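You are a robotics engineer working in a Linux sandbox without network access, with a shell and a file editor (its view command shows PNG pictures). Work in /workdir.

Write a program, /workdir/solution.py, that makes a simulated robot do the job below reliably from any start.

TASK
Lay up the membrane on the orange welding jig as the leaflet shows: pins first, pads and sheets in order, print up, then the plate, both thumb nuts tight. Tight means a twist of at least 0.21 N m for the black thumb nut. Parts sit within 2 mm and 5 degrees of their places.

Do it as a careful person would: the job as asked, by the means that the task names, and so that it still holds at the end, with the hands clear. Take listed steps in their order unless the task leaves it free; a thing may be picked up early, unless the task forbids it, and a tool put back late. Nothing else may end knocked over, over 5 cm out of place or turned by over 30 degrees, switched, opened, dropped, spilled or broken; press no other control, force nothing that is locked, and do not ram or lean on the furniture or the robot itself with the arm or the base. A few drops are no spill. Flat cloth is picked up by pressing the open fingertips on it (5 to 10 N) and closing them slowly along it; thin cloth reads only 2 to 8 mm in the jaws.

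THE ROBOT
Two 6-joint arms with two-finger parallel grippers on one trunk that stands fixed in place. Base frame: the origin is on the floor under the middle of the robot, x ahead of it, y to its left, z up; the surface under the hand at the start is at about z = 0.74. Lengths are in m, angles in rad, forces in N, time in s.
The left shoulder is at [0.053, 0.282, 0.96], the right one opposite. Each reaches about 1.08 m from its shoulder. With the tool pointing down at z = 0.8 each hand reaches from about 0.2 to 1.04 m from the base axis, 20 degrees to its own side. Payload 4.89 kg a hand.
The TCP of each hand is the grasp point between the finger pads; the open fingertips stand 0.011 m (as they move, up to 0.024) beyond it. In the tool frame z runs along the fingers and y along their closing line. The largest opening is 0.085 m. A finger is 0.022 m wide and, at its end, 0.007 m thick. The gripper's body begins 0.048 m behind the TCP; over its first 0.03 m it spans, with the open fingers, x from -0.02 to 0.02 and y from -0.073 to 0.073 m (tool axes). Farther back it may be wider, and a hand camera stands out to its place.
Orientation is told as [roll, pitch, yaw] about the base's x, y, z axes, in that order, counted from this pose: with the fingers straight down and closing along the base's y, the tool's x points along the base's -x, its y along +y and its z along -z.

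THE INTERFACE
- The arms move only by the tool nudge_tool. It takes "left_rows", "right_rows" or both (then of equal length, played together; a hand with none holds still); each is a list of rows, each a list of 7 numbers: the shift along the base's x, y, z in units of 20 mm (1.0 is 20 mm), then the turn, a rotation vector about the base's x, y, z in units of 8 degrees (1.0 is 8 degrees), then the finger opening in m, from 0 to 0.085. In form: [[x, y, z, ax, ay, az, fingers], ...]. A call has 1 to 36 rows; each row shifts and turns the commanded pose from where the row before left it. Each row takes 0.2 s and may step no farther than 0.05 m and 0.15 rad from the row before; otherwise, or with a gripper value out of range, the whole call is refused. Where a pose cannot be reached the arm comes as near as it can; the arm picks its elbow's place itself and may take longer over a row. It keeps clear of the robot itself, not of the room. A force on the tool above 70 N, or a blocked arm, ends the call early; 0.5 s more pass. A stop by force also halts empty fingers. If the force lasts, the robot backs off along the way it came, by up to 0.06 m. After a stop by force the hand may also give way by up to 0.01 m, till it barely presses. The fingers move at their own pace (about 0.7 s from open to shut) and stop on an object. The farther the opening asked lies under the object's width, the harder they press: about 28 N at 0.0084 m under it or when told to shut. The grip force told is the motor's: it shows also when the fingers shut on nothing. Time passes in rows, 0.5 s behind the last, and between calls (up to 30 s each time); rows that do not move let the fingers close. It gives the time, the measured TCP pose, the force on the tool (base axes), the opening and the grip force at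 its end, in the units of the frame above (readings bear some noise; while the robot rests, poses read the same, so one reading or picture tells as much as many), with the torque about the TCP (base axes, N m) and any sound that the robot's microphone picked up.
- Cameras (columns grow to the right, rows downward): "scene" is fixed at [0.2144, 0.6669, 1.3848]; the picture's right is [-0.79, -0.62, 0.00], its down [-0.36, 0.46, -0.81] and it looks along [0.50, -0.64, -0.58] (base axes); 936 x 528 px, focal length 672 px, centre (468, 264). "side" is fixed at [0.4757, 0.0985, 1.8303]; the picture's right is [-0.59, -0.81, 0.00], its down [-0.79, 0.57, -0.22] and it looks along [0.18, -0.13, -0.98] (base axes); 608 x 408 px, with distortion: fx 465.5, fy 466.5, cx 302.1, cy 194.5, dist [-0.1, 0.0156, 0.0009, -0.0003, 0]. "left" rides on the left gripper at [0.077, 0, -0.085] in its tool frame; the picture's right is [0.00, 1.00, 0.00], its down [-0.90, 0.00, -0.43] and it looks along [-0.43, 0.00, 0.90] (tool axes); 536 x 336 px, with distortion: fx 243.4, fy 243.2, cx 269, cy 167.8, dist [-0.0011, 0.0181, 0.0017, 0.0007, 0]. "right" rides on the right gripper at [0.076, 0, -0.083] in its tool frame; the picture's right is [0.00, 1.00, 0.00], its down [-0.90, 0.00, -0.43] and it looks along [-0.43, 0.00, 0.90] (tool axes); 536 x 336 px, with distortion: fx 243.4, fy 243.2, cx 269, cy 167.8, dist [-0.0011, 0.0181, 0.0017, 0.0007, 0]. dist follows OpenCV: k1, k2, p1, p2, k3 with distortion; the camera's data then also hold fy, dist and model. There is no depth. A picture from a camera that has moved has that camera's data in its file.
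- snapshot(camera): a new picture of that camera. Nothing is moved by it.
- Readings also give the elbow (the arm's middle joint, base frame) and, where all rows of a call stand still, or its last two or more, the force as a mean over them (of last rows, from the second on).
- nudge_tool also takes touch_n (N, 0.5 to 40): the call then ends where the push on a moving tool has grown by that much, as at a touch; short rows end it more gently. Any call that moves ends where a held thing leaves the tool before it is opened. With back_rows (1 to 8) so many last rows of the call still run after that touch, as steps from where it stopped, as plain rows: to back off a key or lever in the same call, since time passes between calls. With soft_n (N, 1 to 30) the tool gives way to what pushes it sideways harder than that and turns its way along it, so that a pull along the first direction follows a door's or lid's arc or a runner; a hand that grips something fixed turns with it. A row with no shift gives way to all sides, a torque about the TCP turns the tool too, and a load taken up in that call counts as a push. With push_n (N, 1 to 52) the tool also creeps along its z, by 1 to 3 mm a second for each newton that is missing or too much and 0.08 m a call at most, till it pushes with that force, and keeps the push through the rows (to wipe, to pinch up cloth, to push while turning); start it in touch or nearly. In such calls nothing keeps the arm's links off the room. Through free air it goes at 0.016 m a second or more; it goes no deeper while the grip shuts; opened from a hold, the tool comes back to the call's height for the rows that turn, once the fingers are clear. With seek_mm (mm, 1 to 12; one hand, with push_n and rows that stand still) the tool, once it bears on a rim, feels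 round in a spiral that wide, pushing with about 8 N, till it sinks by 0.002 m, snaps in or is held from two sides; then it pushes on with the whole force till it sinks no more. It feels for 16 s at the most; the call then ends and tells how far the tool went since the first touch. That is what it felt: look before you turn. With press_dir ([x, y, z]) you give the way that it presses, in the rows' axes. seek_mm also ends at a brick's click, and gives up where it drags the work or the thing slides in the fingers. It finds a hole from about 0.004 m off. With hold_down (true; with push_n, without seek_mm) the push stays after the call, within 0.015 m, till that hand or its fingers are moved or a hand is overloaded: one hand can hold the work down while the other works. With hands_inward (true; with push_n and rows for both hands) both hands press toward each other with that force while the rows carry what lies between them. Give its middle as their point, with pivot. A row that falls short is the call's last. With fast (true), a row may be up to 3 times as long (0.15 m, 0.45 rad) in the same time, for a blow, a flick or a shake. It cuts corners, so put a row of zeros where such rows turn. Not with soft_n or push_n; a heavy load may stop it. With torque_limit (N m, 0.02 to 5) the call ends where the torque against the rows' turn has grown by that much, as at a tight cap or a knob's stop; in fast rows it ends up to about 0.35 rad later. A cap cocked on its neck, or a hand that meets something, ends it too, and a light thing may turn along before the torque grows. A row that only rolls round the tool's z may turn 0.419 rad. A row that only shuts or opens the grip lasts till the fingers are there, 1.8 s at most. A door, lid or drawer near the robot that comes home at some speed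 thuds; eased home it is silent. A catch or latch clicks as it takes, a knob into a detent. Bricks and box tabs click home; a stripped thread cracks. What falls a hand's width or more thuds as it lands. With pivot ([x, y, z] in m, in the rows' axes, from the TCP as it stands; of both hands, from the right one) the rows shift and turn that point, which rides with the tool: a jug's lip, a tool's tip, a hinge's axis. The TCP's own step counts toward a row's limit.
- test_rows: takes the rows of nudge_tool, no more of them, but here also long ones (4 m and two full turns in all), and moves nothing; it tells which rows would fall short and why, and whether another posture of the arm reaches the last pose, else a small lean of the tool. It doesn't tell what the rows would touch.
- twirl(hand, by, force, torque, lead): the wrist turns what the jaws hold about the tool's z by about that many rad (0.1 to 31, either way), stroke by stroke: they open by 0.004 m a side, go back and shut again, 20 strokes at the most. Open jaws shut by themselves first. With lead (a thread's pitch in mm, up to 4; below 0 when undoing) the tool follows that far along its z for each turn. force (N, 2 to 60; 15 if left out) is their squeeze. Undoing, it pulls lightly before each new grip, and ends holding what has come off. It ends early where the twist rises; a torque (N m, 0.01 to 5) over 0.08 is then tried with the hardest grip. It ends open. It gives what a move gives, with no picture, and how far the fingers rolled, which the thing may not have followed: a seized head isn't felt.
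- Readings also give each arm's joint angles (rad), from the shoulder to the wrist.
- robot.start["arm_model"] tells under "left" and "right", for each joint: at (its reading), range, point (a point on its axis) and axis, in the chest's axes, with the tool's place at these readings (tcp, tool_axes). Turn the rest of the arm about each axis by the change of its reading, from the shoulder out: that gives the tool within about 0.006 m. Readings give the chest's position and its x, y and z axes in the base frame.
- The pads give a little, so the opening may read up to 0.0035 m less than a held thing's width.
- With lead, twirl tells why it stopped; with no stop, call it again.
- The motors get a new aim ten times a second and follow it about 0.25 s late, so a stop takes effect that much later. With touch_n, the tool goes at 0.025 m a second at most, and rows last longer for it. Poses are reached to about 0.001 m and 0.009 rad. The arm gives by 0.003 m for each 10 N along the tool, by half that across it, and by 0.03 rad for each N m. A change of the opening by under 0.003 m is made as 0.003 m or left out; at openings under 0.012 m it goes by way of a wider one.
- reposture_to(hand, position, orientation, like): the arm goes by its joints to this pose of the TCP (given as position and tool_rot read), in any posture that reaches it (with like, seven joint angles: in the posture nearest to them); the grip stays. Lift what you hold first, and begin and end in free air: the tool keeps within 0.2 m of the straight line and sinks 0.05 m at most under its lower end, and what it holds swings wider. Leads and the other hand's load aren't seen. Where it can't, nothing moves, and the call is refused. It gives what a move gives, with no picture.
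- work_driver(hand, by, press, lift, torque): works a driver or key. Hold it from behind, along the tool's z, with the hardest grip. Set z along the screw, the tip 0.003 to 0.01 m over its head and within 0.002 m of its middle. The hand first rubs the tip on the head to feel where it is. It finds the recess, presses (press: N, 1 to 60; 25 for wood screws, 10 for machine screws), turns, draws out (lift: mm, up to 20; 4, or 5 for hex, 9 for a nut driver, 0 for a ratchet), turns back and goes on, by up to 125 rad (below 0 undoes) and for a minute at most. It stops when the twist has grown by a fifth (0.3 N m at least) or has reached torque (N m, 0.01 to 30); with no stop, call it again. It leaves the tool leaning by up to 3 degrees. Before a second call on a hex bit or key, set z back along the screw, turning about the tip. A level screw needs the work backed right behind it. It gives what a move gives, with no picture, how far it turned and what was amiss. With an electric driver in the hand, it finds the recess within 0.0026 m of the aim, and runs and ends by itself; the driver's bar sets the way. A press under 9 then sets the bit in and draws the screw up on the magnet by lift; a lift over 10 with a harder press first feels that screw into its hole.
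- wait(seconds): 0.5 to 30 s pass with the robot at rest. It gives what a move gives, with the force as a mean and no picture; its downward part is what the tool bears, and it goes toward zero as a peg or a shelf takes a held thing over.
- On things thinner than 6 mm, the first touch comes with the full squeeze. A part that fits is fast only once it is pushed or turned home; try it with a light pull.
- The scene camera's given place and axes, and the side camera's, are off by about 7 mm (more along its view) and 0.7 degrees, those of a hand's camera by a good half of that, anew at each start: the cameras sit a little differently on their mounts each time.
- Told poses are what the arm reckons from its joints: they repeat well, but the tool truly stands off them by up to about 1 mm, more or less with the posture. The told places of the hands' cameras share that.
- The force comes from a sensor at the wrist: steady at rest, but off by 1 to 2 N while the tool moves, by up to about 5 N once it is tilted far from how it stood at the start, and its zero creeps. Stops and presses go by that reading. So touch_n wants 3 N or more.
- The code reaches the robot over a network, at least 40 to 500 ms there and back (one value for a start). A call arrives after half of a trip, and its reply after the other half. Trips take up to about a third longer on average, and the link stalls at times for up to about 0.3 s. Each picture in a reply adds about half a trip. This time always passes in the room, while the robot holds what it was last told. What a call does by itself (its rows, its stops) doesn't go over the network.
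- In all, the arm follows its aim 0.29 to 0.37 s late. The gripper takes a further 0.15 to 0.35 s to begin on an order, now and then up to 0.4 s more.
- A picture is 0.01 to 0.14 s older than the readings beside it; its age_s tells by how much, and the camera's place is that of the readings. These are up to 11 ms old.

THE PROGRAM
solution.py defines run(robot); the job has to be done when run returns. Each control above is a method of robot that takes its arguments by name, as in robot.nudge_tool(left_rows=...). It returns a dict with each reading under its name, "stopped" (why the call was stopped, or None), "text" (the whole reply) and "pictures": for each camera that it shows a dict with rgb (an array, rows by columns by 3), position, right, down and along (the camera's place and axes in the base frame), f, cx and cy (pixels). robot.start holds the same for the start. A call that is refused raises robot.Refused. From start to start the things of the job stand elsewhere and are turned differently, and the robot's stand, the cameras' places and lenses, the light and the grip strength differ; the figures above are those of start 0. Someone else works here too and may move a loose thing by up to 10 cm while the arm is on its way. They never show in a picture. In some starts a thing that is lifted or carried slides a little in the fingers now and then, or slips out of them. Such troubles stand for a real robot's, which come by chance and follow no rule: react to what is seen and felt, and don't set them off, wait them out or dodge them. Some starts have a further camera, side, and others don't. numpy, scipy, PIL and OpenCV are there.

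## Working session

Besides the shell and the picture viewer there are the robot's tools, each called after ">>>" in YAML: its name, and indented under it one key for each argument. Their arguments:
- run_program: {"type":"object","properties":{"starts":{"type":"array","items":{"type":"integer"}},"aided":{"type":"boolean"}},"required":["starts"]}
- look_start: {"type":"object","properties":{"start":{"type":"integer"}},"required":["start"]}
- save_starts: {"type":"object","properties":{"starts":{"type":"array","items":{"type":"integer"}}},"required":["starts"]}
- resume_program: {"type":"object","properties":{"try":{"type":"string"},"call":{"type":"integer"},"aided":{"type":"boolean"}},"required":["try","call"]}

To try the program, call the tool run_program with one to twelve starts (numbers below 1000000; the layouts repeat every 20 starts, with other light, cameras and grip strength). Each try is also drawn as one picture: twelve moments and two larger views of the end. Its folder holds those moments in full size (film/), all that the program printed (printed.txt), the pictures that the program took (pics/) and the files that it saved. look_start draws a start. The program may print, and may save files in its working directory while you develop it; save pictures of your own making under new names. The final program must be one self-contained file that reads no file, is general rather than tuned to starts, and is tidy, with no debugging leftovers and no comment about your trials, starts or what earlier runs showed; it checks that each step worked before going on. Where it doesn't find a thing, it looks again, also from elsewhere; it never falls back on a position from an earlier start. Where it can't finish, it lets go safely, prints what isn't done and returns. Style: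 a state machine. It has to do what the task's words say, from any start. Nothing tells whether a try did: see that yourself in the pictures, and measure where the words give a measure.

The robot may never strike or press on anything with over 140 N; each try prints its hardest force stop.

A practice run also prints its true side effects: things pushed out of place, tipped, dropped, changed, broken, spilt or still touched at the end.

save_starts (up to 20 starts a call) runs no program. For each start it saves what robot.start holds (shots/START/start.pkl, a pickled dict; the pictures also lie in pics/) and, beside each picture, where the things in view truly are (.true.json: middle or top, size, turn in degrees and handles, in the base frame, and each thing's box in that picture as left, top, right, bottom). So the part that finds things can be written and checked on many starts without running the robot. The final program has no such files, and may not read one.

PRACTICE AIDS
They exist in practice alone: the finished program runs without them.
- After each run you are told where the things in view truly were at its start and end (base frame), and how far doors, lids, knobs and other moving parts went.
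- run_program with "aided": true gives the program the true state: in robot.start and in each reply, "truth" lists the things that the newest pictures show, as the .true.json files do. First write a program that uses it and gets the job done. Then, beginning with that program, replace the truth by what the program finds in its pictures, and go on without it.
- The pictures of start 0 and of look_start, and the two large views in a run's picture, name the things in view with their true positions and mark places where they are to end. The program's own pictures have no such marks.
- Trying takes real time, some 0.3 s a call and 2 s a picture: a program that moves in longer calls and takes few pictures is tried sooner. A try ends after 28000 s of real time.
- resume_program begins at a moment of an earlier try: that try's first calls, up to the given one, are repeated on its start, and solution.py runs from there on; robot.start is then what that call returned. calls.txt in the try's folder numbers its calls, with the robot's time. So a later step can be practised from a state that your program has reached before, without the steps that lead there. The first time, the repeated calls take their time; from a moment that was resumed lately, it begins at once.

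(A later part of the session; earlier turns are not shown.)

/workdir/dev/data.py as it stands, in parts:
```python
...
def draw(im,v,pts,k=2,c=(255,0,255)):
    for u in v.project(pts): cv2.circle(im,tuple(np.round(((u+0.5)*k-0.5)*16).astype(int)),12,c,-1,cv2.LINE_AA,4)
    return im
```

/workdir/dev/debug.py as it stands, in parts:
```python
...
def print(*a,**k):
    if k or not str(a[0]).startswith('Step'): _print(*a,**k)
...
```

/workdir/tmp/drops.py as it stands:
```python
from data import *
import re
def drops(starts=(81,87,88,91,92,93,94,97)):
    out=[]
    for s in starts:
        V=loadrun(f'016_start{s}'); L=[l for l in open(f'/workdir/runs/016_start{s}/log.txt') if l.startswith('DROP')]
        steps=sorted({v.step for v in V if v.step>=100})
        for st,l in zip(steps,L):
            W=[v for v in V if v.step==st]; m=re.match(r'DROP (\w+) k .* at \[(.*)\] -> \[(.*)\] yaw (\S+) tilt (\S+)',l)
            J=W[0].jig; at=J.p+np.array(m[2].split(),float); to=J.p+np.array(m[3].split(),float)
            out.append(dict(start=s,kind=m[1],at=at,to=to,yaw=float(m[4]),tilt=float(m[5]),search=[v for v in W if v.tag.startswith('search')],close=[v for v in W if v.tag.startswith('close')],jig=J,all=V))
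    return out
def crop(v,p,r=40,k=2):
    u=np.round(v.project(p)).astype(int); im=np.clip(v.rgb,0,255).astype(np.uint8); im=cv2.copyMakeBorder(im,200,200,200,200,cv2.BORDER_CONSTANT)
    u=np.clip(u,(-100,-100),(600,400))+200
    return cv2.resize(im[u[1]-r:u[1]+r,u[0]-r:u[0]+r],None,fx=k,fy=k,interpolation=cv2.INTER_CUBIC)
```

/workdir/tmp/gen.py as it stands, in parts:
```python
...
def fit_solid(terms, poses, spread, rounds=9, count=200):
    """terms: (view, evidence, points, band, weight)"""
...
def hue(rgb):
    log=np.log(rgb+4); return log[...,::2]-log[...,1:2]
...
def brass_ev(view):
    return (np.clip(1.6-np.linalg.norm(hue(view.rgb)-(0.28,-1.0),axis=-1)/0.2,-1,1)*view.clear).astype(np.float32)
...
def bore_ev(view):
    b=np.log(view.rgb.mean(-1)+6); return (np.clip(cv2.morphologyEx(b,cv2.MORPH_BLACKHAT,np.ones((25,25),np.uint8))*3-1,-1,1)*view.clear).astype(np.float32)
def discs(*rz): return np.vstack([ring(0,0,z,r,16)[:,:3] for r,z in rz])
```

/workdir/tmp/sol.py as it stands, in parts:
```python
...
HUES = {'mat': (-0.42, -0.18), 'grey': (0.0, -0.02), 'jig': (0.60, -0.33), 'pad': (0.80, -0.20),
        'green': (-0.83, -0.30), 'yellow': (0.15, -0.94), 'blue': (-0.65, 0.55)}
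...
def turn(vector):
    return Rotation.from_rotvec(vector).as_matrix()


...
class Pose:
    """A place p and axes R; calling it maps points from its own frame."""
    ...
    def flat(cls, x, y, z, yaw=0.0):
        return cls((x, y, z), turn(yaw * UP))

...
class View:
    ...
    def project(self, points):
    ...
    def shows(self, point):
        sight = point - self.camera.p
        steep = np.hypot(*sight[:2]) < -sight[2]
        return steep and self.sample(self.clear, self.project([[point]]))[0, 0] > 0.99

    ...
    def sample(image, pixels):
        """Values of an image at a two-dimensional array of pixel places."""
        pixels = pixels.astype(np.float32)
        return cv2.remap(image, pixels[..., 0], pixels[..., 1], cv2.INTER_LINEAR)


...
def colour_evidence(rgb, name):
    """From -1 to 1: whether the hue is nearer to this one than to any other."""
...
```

View /workdir/tmp/a.jpg

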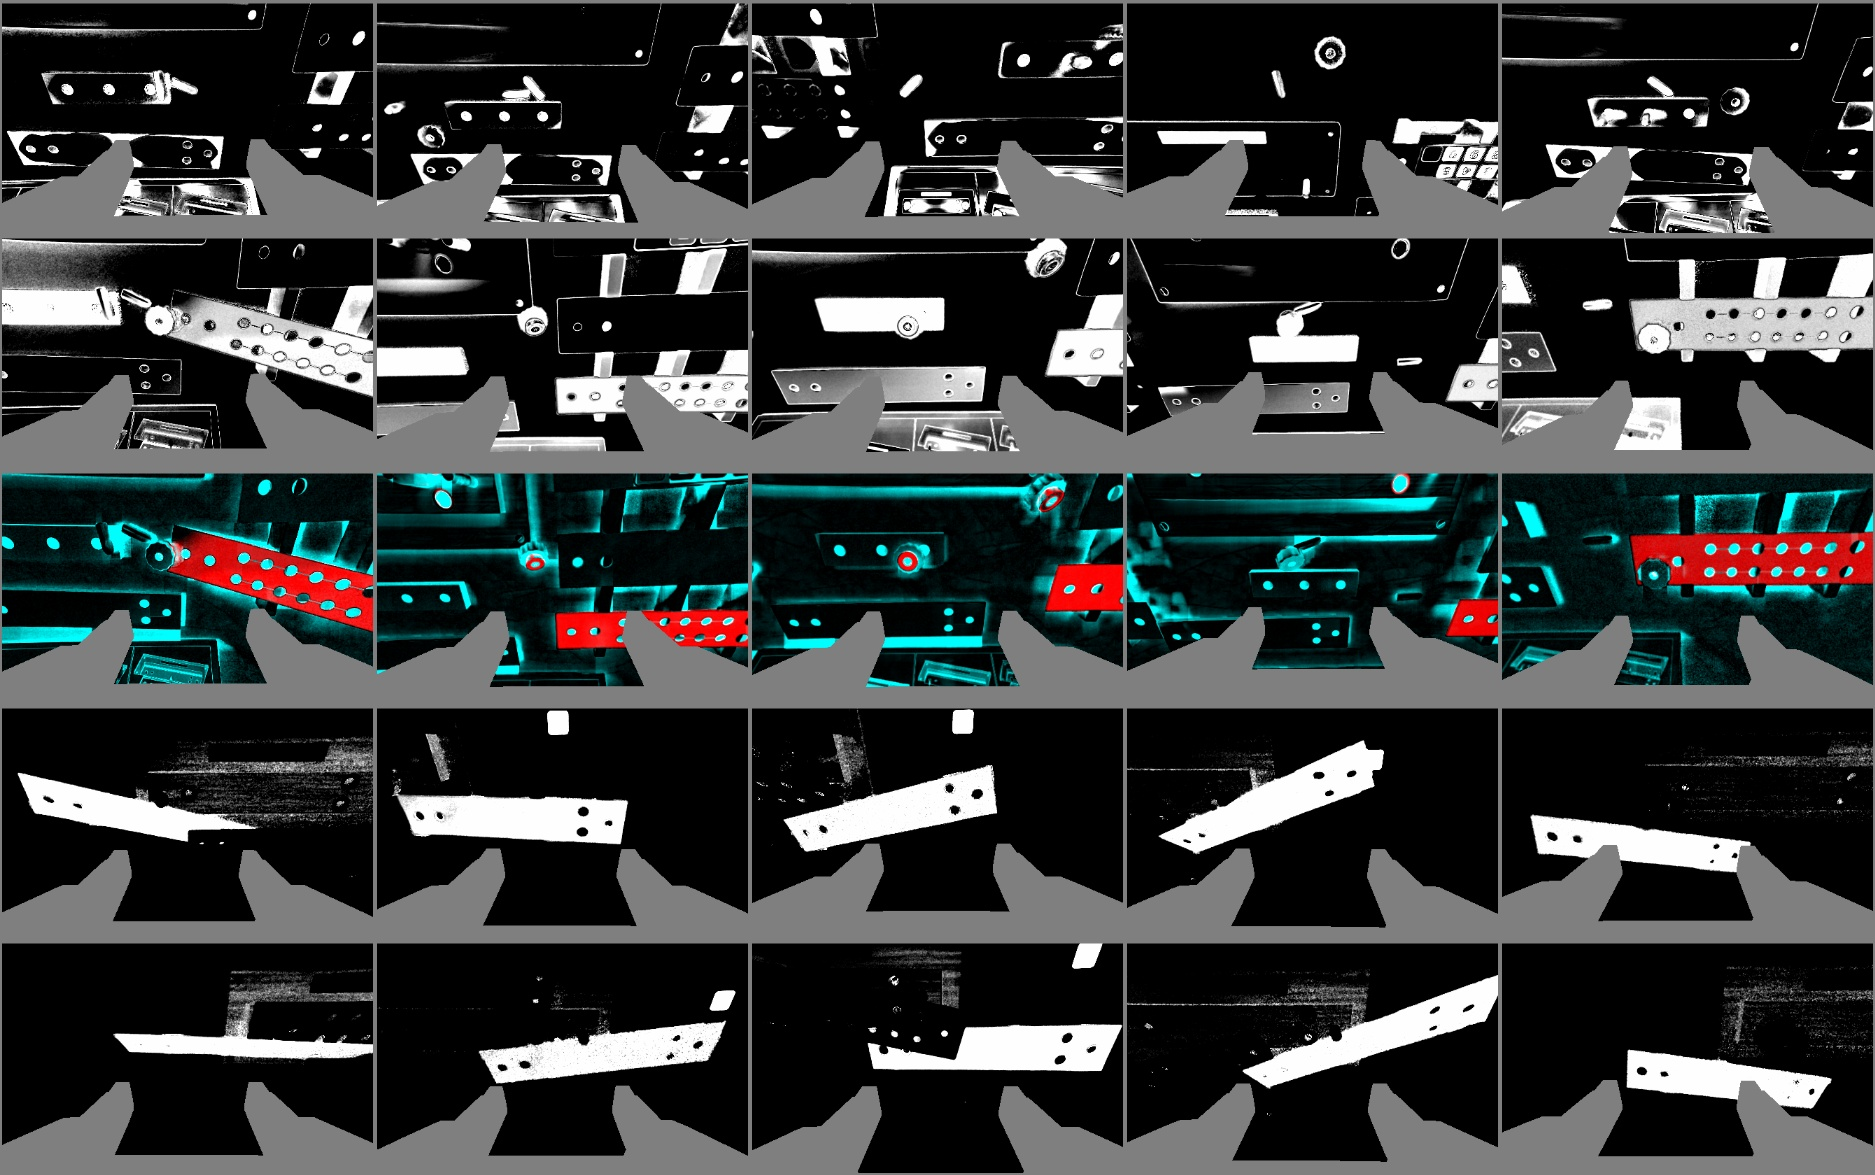

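```bash
cd /workdir; cat >> tmp/gen.py <<'E'
def pin_ev(view):
    pale=view.rgb.min(-1)
    around=cv2.medianBlur(pale.astype(np.uint8),61).astype(np.float32)
    return (np.minimum(colour_evidence(view.rgb,'grey'),np.clip(np.log((pale+4)/(around+4))/0.12-2,-1,1))*view.clear).astype(np.float32)
def nut_ev(view):
    return (np.maximum(np.minimum(colour_evidence(view.rgb,'grey'),np.clip((140-view.rgb[...,0])/30,-1,1)),brass_ev(view))*view.clear).astype(np.float32)
PIN=discs((.005,-.0145),(.005,.0045),(.0043,.0105),(.0028,.0145))
NUT=discs((.008,-.0085),(.0145,-.0015),(.0145,.0085))
def pin_terms(views): return [(v,pin_ev(v),PIN,0.003,1/len(views)) for v in views]
def nut_terms(views):
    T=[]
    for v in views:
        b=bore_ev(v); w=1/len(views)
        T+=[(v,nut_ev(v),NUT,0.005,w),(v,brass_ev(v),discs((.008,-.0085)),0.003,w*0.6),(v,b,discs((.004,.0085)),0.003,w*0.4),(v,b,discs((.004,-.0085)),0.003,w*0.2)]
    return T
E
cat > tmp/v17.py <<'E'
from gen import *
import time
A=drops(); rng=np.random.default_rng(1)
ims=[]
for d in A:
    if d['kind']=='pin' and d['tilt']>80 and d['close'] and d['start']!=97:
        for name in ('search','close'):
            vs=[v for v in d[name] if v.shows(d['to'])]; t=time.time()
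            p=d['to']+rng.normal(0,.002,3); yaw=np.radians(d['yaw']+90)+rng.normal(0,.1)
            P=[Pose.flat(*p,yaw+e)*Pose(R=turn((0,np.pi/2,0))) for e in (0,np.pi)]
            b=fit_solid(pin_terms(vs),P,(.003,.003,.003,.15,.1,0.001)); f=b[0][1]; ax=f.R[:,2]
            print(d['start'],name,len(vs),'score',np.round([x[0] for x in b],2),'err',((f.p-d['to'])*1000).round(1),'yaw',round(np.degrees(np.arctan2(ax[1],ax[0]))),d['yaw']+90,'tilt',round(np.degrees(f.tilt)),round(time.time()-t,1))
        v=d['close'][0]; im=draw(big(v,3),v,f(PIN),3); u=np.round(v.project(d['to'])*3).astype(int); ims.append(im[u[1]-90:u[1]+90,u[0]-90:u[0]+90])
for d in A:
    if d['kind']=='nut' and d['close'] and d['start']!=87 and d['to'][2]<0.815:
        for name in ('search','close'):
            vs=[v for v in d[name] if v.shows(d['to'])]; t=time.time()
            if not vs: continue
            p=d['to']+rng.normal(0,.002,3)
            P=[Pose(p),Pose(p,turn((np.pi,0,0)))]+[Pose.flat(*p,a)*Pose(R=turn((1.2,0,0))) for a in np.arange(4)*np.pi/2]
            b=fit_solid(nut_terms(vs),P,(.003,.003,.003,.4,.4,0.001),count=120); f=b[0][1]
            print(d['start'],name,len(vs),'score',np.round([x[0] for x in b],2),'err',((f.p-d['to'])*1000).round(1),'tilt',[round(np.degrees(x[1].tilt)) for x in b[:3]],d['tilt'],round(time.time()-t,1))
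        v=d['close'][0]; im=draw(big(v,3),v,f(NUT),3); u=np.round(v.project(d['to'])*3).astype(int); ims.append(im[u[1]-90:u[1]+90,u[0]-90:u[0]+90])
ims=[i for i in ims if i.shape[:2]==(180,180)]; ims+=[ims[0]*0]*(27-len(ims))
cv2.imwrite('/workdir/tmp/a.jpg',np.vstack([np.hstack(ims[i:i+9]) for i in range(0,27,9)])[...,::-1])
E
tmp/py tmp/v17.py
```

```text
81 search 4 score [0.59 0.55] err [-0.1  2.9  1.2] yaw -41 141.0 tilt 95 0.4
81 close 3 score [0.58 0.57] err [-1.   2.   1.2] yaw 151 141.0 tilt 72 0.3
81 search 4 score [0.62 0.58] err [0.6 2.5 0.8] yaw -97 85.0 tilt 76 0.4
81 close 3 score [0.67 0.65] err [-0.6  2.1  1.1] yaw -97 85.0 tilt 78 0.3
81 search 4 score [0.58 0.56] err [-1.4  1.8  1.2] yaw -173 185.0 tilt 77 0.4
81 close 3 score [0.63 0.62] err [-1.4  1.7  0.7] yaw -172 185.0 tilt 78 0.3
87 search 3 score [0.77 0.75] err [-0.  -1.1  1.7] yaw -81 89.0 tilt 106 0.2
87 close 3 score [0.8  0.75] err [-0.  -0.1  1.7] yaw -92 89.0 tilt 83 0.3
87 search 3 score [0.74 0.68] err [ 0.5 -0.7  0.7] yaw -146 37.0 tilt 78 0.3
87 close 3 score [0.8  0.77] err [-0.8 -0.5  2.6] yaw -141 37.0 tilt 80 0.3
88 search 5 score [0.77 0.76] err [ 0.7 -0.4  1.4] yaw -58 -61.0 tilt 102 0.4
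88 close 3 score [0.87 0.81] err [ 0.3 -0.2  1. ] yaw -63 -61.0 tilt 83 0.3
88 search 6 score [0.52 0.47] err [ 0.8 -0.4  0.8] yaw -93 90.0 tilt 94 0.5
88 close 3 score [0.55 0.49] err [ 0.5 -0.7  1.5] yaw -85 90.0 tilt 109 0.3
91 search 4 score [0.73 0.68] err [-1.1  0.7  2. ] yaw 138 -47.0 tilt 80 0.4
91 close 3 score [0.74 0.72] err [-0.7  0.6  1.4] yaw 137 -47.0 tilt 83 0.3
92 search 4 score [0.47 0.41] err [-0.   0.5  0.9] yaw -164 12.0 tilt 86 0.4
92 close 3 score [0.45 0.4 ] err [-0.6 -0.4 -0.9] yaw -171 12.0 tilt 66 0.3
92 search 4 score [0.69 0.66] err [0.9 0.7 0.9] yaw -110 69.0 tilt 86 0.4
92 close 3 score [0.81 0.78] err [0.5 0.4 1.8] yaw -113 69.0 tilt 83 0.3
92 search 6 score [0.63 0.61] err [0.7 0.6 0.2] yaw -91 96.0 tilt 75 0.6
92 close 3 score [0.62 0.59] err [0.5 0.6 1.4] yaw -89 96.0 tilt 88 0.3
93 search 4 score [0.66 0.65] err [ 2.3  1.  -0.4] yaw -67 113.0 tilt 94 0.4
93 close 3 score [0.62 0.6 ] err [ 3.1  1.2 -1.3] yaw -67 113.0 tilt 91 0.3
93 search 4 score [0.81 0.76] err [1.1 0.1 2.4] yaw -108 254.0 tilt 84 0.4
93 close 3 score [0.83 0.79] err [1.3 0.2 2. ] yaw -107 254.0 tilt 84 0.3
94 search 6 score [0.47 0.46] err [2.3 1.1 2.6] yaw -73 -69.0 tilt 96 0.5
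94 close 3 score [0.55 0.52] err [1.6 1.3 2.8] yaw -73 -69.0 tilt 91 0.3
81 search 6 score [0.78 0.78 0.77 0.77 0.66 0.61] err [-1.4  1.8  0.9] tilt [6, 6, 6] 9.0 2.4
81 close 3 score [0.89 0.89 0.89 0.89 0.87 0.79] err [0.4 0.  1.9] tilt [17, 14, 19] 9.0 1.3
88 search 4 score [0.93 0.93 0.92 0.92 0.92 0.83] err [ 0.2 -0.7  0.4] tilt [3, 16, 15] 0.0 1.6
88 close 3 score [1.06 1.05 1.04 1.04 1.04 0.91] err [-0.4 -0.5 -0.2] tilt [8, 6, 7] 0.0 1.2
91 search 4 score [1.04 0.93 0.93 0.92 0.87 0.66] err [-0.   1.4 -0.2] tilt [150, 68, 66] 142.0 1.7
91 close 3 score [1.22 1.1  1.1  1.1  1.1  0.81] err [-0.3  0.2  0.4] tilt [145, 57, 57] 142.0 1.2
91 search 4 score [0.85 0.66 0.65 0.65 0.62 0.61] err [-0.8 -0.3  0.6] tilt [173, 14, 14] 180.0 1.4
91 close 3 score [0.91 0.76 0.76 0.76 0.75 0.75] err [-0.5 -1.4  1.1] tilt [163, 19, 21] 180.0 1.1
92 search 4 score [0.83 0.82 0.82 0.82 0.8  0.75] err [-0.8 -1.1  2.2] tilt [19, 19, 19] 0.0 1.4
92 close 3 score [1.01 1.   0.99 0.99 0.95 0.85] err [ 1.6 -1.6  1.6] tilt [24, 22, 26] 0.0 1.0
93 search 6 score [1.03 1.03 1.02 1.02 1.02 0.89] err [0.5 0.7 0.2] tilt [7, 9, 9] 0.0 2.1
93 close 3 score [1.19 1.19 1.19 1.18 1.16 1.15] err [ 2.3 -0.9  0.5] tilt [18, 19, 18] 0.0 1.1
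93 search 5 score [1.08 1.07 1.07 1.07 1.05 0.98] err [1.6 0.7 0.7] tilt [2, 1, 3] 0.0 1.9
93 close 3 score [1.22 1.22 1.21 1.21 1.2  1.14] err [3.7 0.7 1.8] tilt [20, 18, 13] 0.0 1.1
94 search 6 score [0.81 0.81 0.8  0.59 0.52 0.49] err [0.6 2.3 1.2] tilt [44, 42, 42] 45.0 2.3
94 close 3 score [0.78 0.78 0.78 0.68 0.6  0.55] err [0.4 2.1 2. ] tilt [44, 44, 43] 45.0 1.2
94 search 6 score [0.55 0.53 0.52 0.5  0.49 0.43] err [ 6.5 -3.  -5.7] tilt [146, 29, 26] 0.0 2.5
94 close 3 score [0.56 0.55 0.55 0.53 0.53 0.39] err [5.2 2.9 2.2] tilt [36, 35, 34] 0.0 1.3
97 search 2 score [1.34 1.25 1.25 1.23 1.21 1.21] err [ 0.6 -0.   3.2] tilt [167, 25, 25] 180.0 0.9
97 close 3 score [1.26 1.16 1.15 1.14 1.14 1.1 ] err [-0.2 -0.9  2.5] tilt [168, 17, 16] 180.0 1.3
```

View /workdir/tmp/a.jpg

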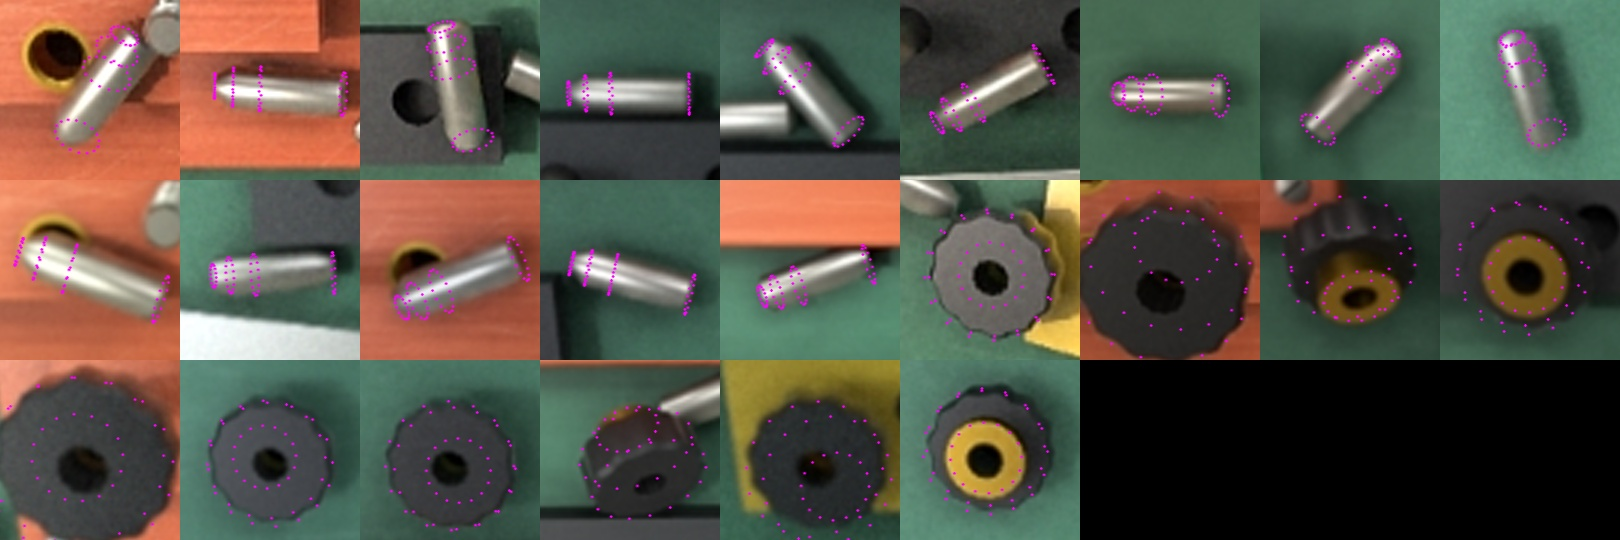

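```bash
cd /workdir; cat >> tmp/gen.py <<'E'
def tophat(image,size): return cv2.morphologyEx(image.astype(np.float32),cv2.MORPH_TOPHAT,cv2.getStructuringElement(cv2.MORPH_ELLIPSE,(size,size)))
def pin_ev2(view):
    grey=-np.linalg.norm(hue(cv2.GaussianBlur(view.rgb,None,0.6))-HUES['grey'],axis=-1)
    pale=np.log(view.rgb.min(-1)+6)
    ev=np.maximum(tophat(grey,31)/0.1,tophat(pale,31)/0.2)-2
    return (np.clip(np.minimum(ev,(grey+0.38)/0.08),-1,1)*view.clear).astype(np.float32)
TRUEYAW=[-39,-95,5,-91,-143,-61,-90,133,12,-111,96,-67,-106,111]
E
cat > tmp/v18.py <<'E'
from gen import *
import gen
A=[d for d in drops() if d['kind']=='pin' and d['tilt']>80 and d['close'] and d['start']!=97]
rows=[];tot=0
for d,yaw in zip(A,TRUEYAW):
    vs=d['close']; P=Pose.flat(*d['to'],np.radians(yaw))*Pose(R=turn((0,np.pi/2,0)))
    f=fit_solid([(v,pin_ev2(v),PIN,0.003,1/3) for v in vs],[P],(.002,.002,.002,.05,0.0001,0.0001))[0][1]
    F=f*Pose(R=turn((0,-np.pi/2,0))); X,Y=np.meshgrid(np.arange(-.02,.02,.0002),np.arange(-.01,.01,.0002))
    pts=F(np.stack([X,Y,0*X],-1)); ims=[]
    for v in vs[:3]:
        px=v.project(pts); e=v.sample(pin_ev2(v),px); tot=tot+e; ims+=[np.clip(v.sample(v.rgb,px),0,255),np.repeat(((e+1)*127)[...,None],3,-1)]
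    rows.append(np.hstack(ims[:2]+ims[4:]))
m=tot/42; im=np.repeat(((m+1)*127)[...,None],3,-1); rows+=[np.hstack([im,im,im*0,im*0]),rows[0]*0]
print([(round(x*1000,1),round((m[:,i]>0).sum()*.1,1)) for i,x in enumerate(np.arange(-.02,.02,.0002)) if i%5==0])
cv2.imwrite('/workdir/tmp/a.jpg',np.hstack([np.vstack(rows[:8]),np.vstack(rows[8:])]).astype(np.uint8)[...,::-1])
E
tmp/py tmp/v18.py
```

```text
[(np.float64(-20.0), np.float64(0.0)), (np.float64(-19.0), np.float64(0.0)), (np.float64(-18.0), np.float64(0.0)), (np.float64(-17.0), np.float64(0.0)), (np.float64(-16.0), np.float64(0.0)), (np.float64(-15.0), np.float64(3.1)), (np.float64(-14.0), np.float64(4.3)), (np.float64(-13.0), np.float64(4.7)), (np.float64(-12.0), np.float64(4.9)), (np.float64(-11.0), np.float64(4.9)), (np.float64(-10.0), np.float64(5.0)), (np.float64(-9.0), np.float64(5.1)), (np.float64(-8.0), np.float64(5.1)), (np.float64(-7.0), np.float64(5.0)), (np.float64(-6.0), np.float64(5.0)), (np.float64(-5.0), np.float64(5.0)), (np.float64(-4.0), np.float64(4.9)), (np.float64(-3.0), np.float64(4.9)), (np.float64(-2.0), np.float64(4.9)), (np.float64(-1.0), np.float64(4.9)), (np.float64(-0.0), np.float64(4.9)), (np.float64(1.0), np.float64(4.9)), (np.float64(2.0), np.float64(5.0)), (np.float64(3.0), np.float64(5.0)), (np.float64(4.0), np.float64(5.0)), (np.float64(5.0), np.float64(4.9)), (np.float64(6.0), np.float64(4.9)), (np.float64(7.0), np.float64(4.8)), (np.float64(8.0), np.float64(4.8)), (np.float64(9.0), np.float64(4.7)), (np.float64(10.0), np.float64(4.6)), (np.float64(11.0), np.float64(4.3)), (np.float64(12.0), np.float64(3.7)), (np.float64(13.0), np.float64(3.3)), (np.float64(14.0), np.float64(2.5)), (np.float64(15.0), np.float64(0.0)), (np.float64(16.0), np.float64(0.0)), (np.float64(17.0), np.float64(0.0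)), (np.float64(18.0), np.float64(0.0)), (np.float64(19.0), np.float64(0.0))]
```

View /workdir/tmp/a.jpg

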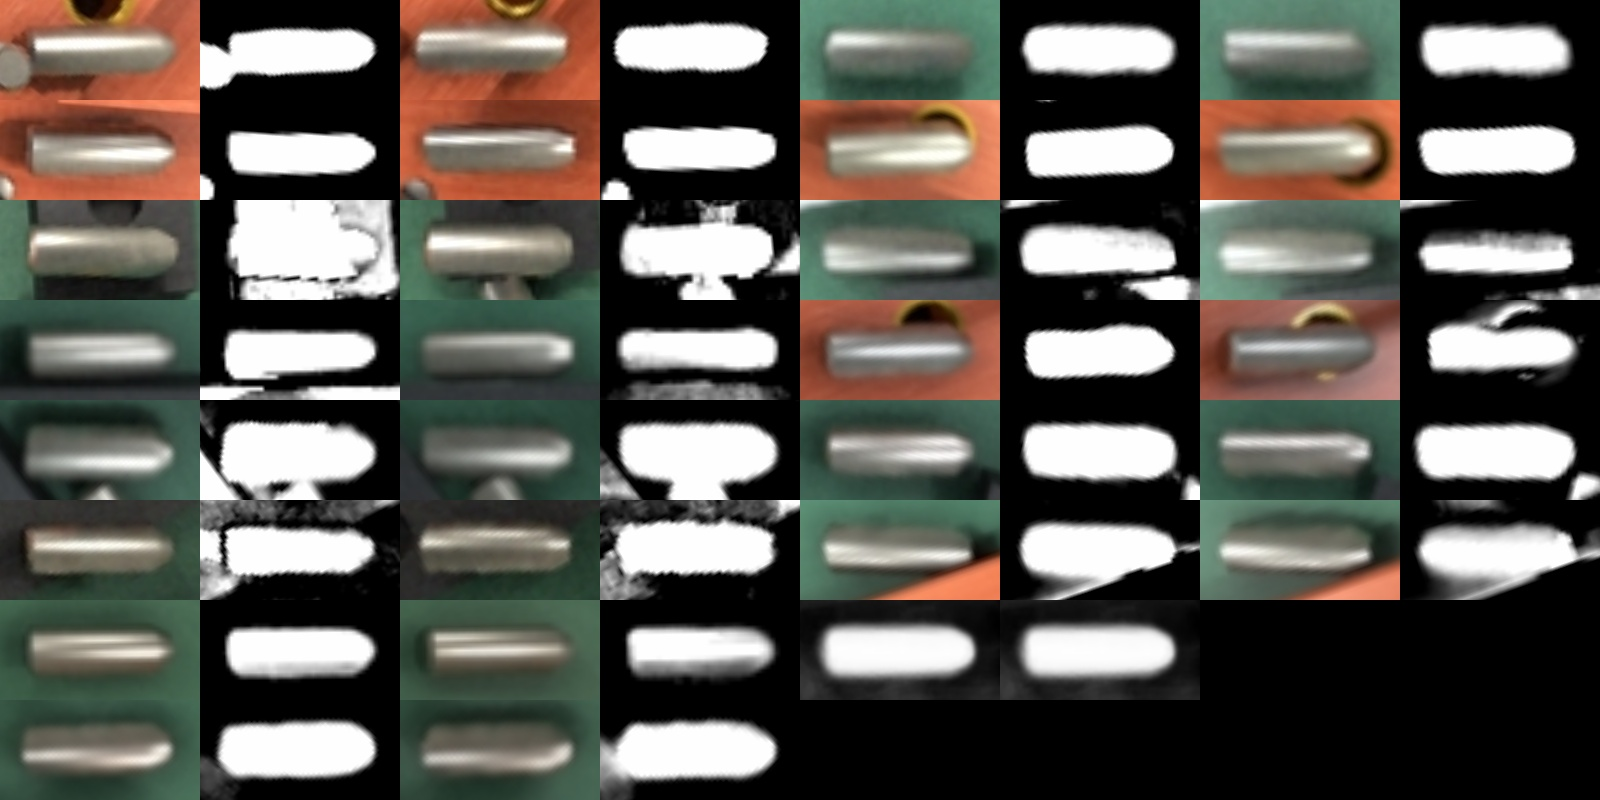

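```bash
cd /workdir; cat > tmp/v19.py <<'E'
from gen import *
A=[d for d in drops() if d['kind']=='pin' and d['tilt']>80 and d['close'] and d['start']!=97]
PIN=discs((.005,-.0145),(.005,.008),(.0045,.0105),(.0027,.0145))
import gen
rng=np.random.default_rng(2)
def pin_ev3(view):
    grey=-np.linalg.norm(hue(view.rgb)-HUES['grey'],axis=-1)
    pale=np.log(view.rgb.min(-1)+6)
    ev=np.maximum(np.minimum(tophat(grey,25)/0.12-2,tophat(pale,25)/0.1-1),tophat(pale,25)/0.25-2)
    return (np.clip(np.minimum(ev,(grey+0.38)/0.08),-1,1)*view.clear).astype(np.float32)
for ev in (pin_ev,pin_ev2,pin_ev3):
  for band,K in ((0.003,16),(0.0015,16),(0.0015,32)):
    gen.COMPASS=np.array([np.cos(np.arange(K)*2*np.pi/K+0.05),np.sin(np.arange(K)*2*np.pi/K+0.05)])
    for name in ('search','close'):
        out=[];E=[];S=[]
        for d,yaw in zip(A,TRUEYAW):
            vs=[v for v in d[name] if v.shows(d['to'])]; p=d['to']+rng.normal(0,.001,3); T=[(v,ev(v),PIN,band,1/len(vs)) for v in vs]
            s=[fit_solid(T,[Pose.flat(*p,np.radians(yaw)+e)*Pose(R=turn((0,np.pi/2,0)))],(.002,.002,.002,.1,0.0001,0.0001),count=120)[0] for e in (0,np.pi)]
            out.append(round(100*(s[0][0]-s[1][0]))); E.append(s[0][1].p-d['to']); S.append(s[0][0])
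        print(ev.__name__,band,K,name,out,'rms',(np.sqrt(np.mean(np.square(E),0))*1000).round(1),'min score',round(min(S),2))
E
tmp/py tmp/v19.py
```

```text
pin_ev 0.003 16 search [5, 1, 2, 3, 2, 5, 3, 0, -7, 4, 0, 5, 4, -1] rms [1.1 1.4 1.2] min score 0.39
pin_ev 0.003 16 close [4, -1, 1, 2, 1, 6, 0, 1, -2, 1, -2, 5, 4, -3] rms [1.4 1.3 1.5] min score 0.38
pin_ev 0.0015 16 search [3, 1, 3, 4, 2, 7, 2, -2, -3, 4, -5, 2, 5, 2] rms [1.3 1.5 1.7] min score 0.3
pin_ev 0.0015 16 close [4, -1, 0, 2, -1, 8, 0, -6, -1, 1, 0, 1, 2, 0] rms [1.5 1.7 1.6] min score 0.33
pin_ev 0.0015 32 search [4, 4, 3, 3, 1, 7, 2, 0, -1, 3, 0, 3, 6, 1] rms [1.4 1.6 2.1] min score 0.3
pin_ev 0.0015 32 close [1, -1, 0, 2, 1, 6, 1, -5, 1, 1, 2, 0, 0, -1] rms [1.4 1.7 1.8] min score 0.33
pin_ev2 0.003 16 search [2, 3, 4, 6, -1, 6, 4, 2, 4, 5, 5, 5, 3, 4] rms [0.9 1.3 1.6] min score 0.42
pin_ev2 0.003 16 close [3, -1, 0, 3, 4, 8, 6, 4, 4, 0, 1, 6, 3, 5] rms [0.9 1.1 1.7] min score 0.43
pin_ev2 0.0015 16 search [6, 5, 4, 7, -1, 8, 6, 5, 6, 5, 8, 8, 4, 5] rms [0.9 1.3 1.4] min score 0.35
pin_ev2 0.0015 16 close [2, 0, 3, 8, 4, 12, 8, 5, 5, 1, 3, 7, 4, 5] rms [0.9 1.2 1.4] min score 0.36
pin_ev2 0.0015 32 search [3, -4, 3, 7, 1, 7, 5, 5, 4, 6, 7, 6, 5, 5] rms [0.8 1.3 1.4] min score 0.33
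pin_ev2 0.0015 32 close [2, 0, 2, 8, 3, 7, 7, 7, 4, 3, 2, 7, 4, 6] rms [1.  1.3 1.4] min score 0.34
pin_ev3 0.003 16 search [3, 4, 3, 6, 5, 6, 4, 3, 1, 6, 6, 4, 5, 3] rms [0.8 1.2 1.5] min score 0.46
pin_ev3 0.003 16 close [3, 0, 0, 7, 5, 8, 5, 4, 1, 1, 2, 6, 4, 1] rms [1.  1.1 1.5] min score 0.55
pin_ev3 0.0015 16 search [7, -1, 7, 7, 4, 7, 4, 4, 2, 7, 7, 7, 7, 1] rms [1.  1.3 1.2] min score 0.4
pin_ev3 0.0015 16 close [1, 0, 3, 8, 4, 9, 4, 6, 0, 2, 1, 6, 6, -1] rms [1.1 1.2 1.3] min score 0.45
pin_ev3 0.0015 32 search [4, 0, 3, 6, 6, 6, 3, 5, 2, 7, 6, 7, 7, 2] rms [1.  1.3 1.1] min score 0.35
pin_ev3 0.0015 32 close [2, 0, 3, 7, 5, 7, 3, 5, 1, 3, 2, 6, 5, -1] rms [1.2 1.2 1.3] min score 0.42
```

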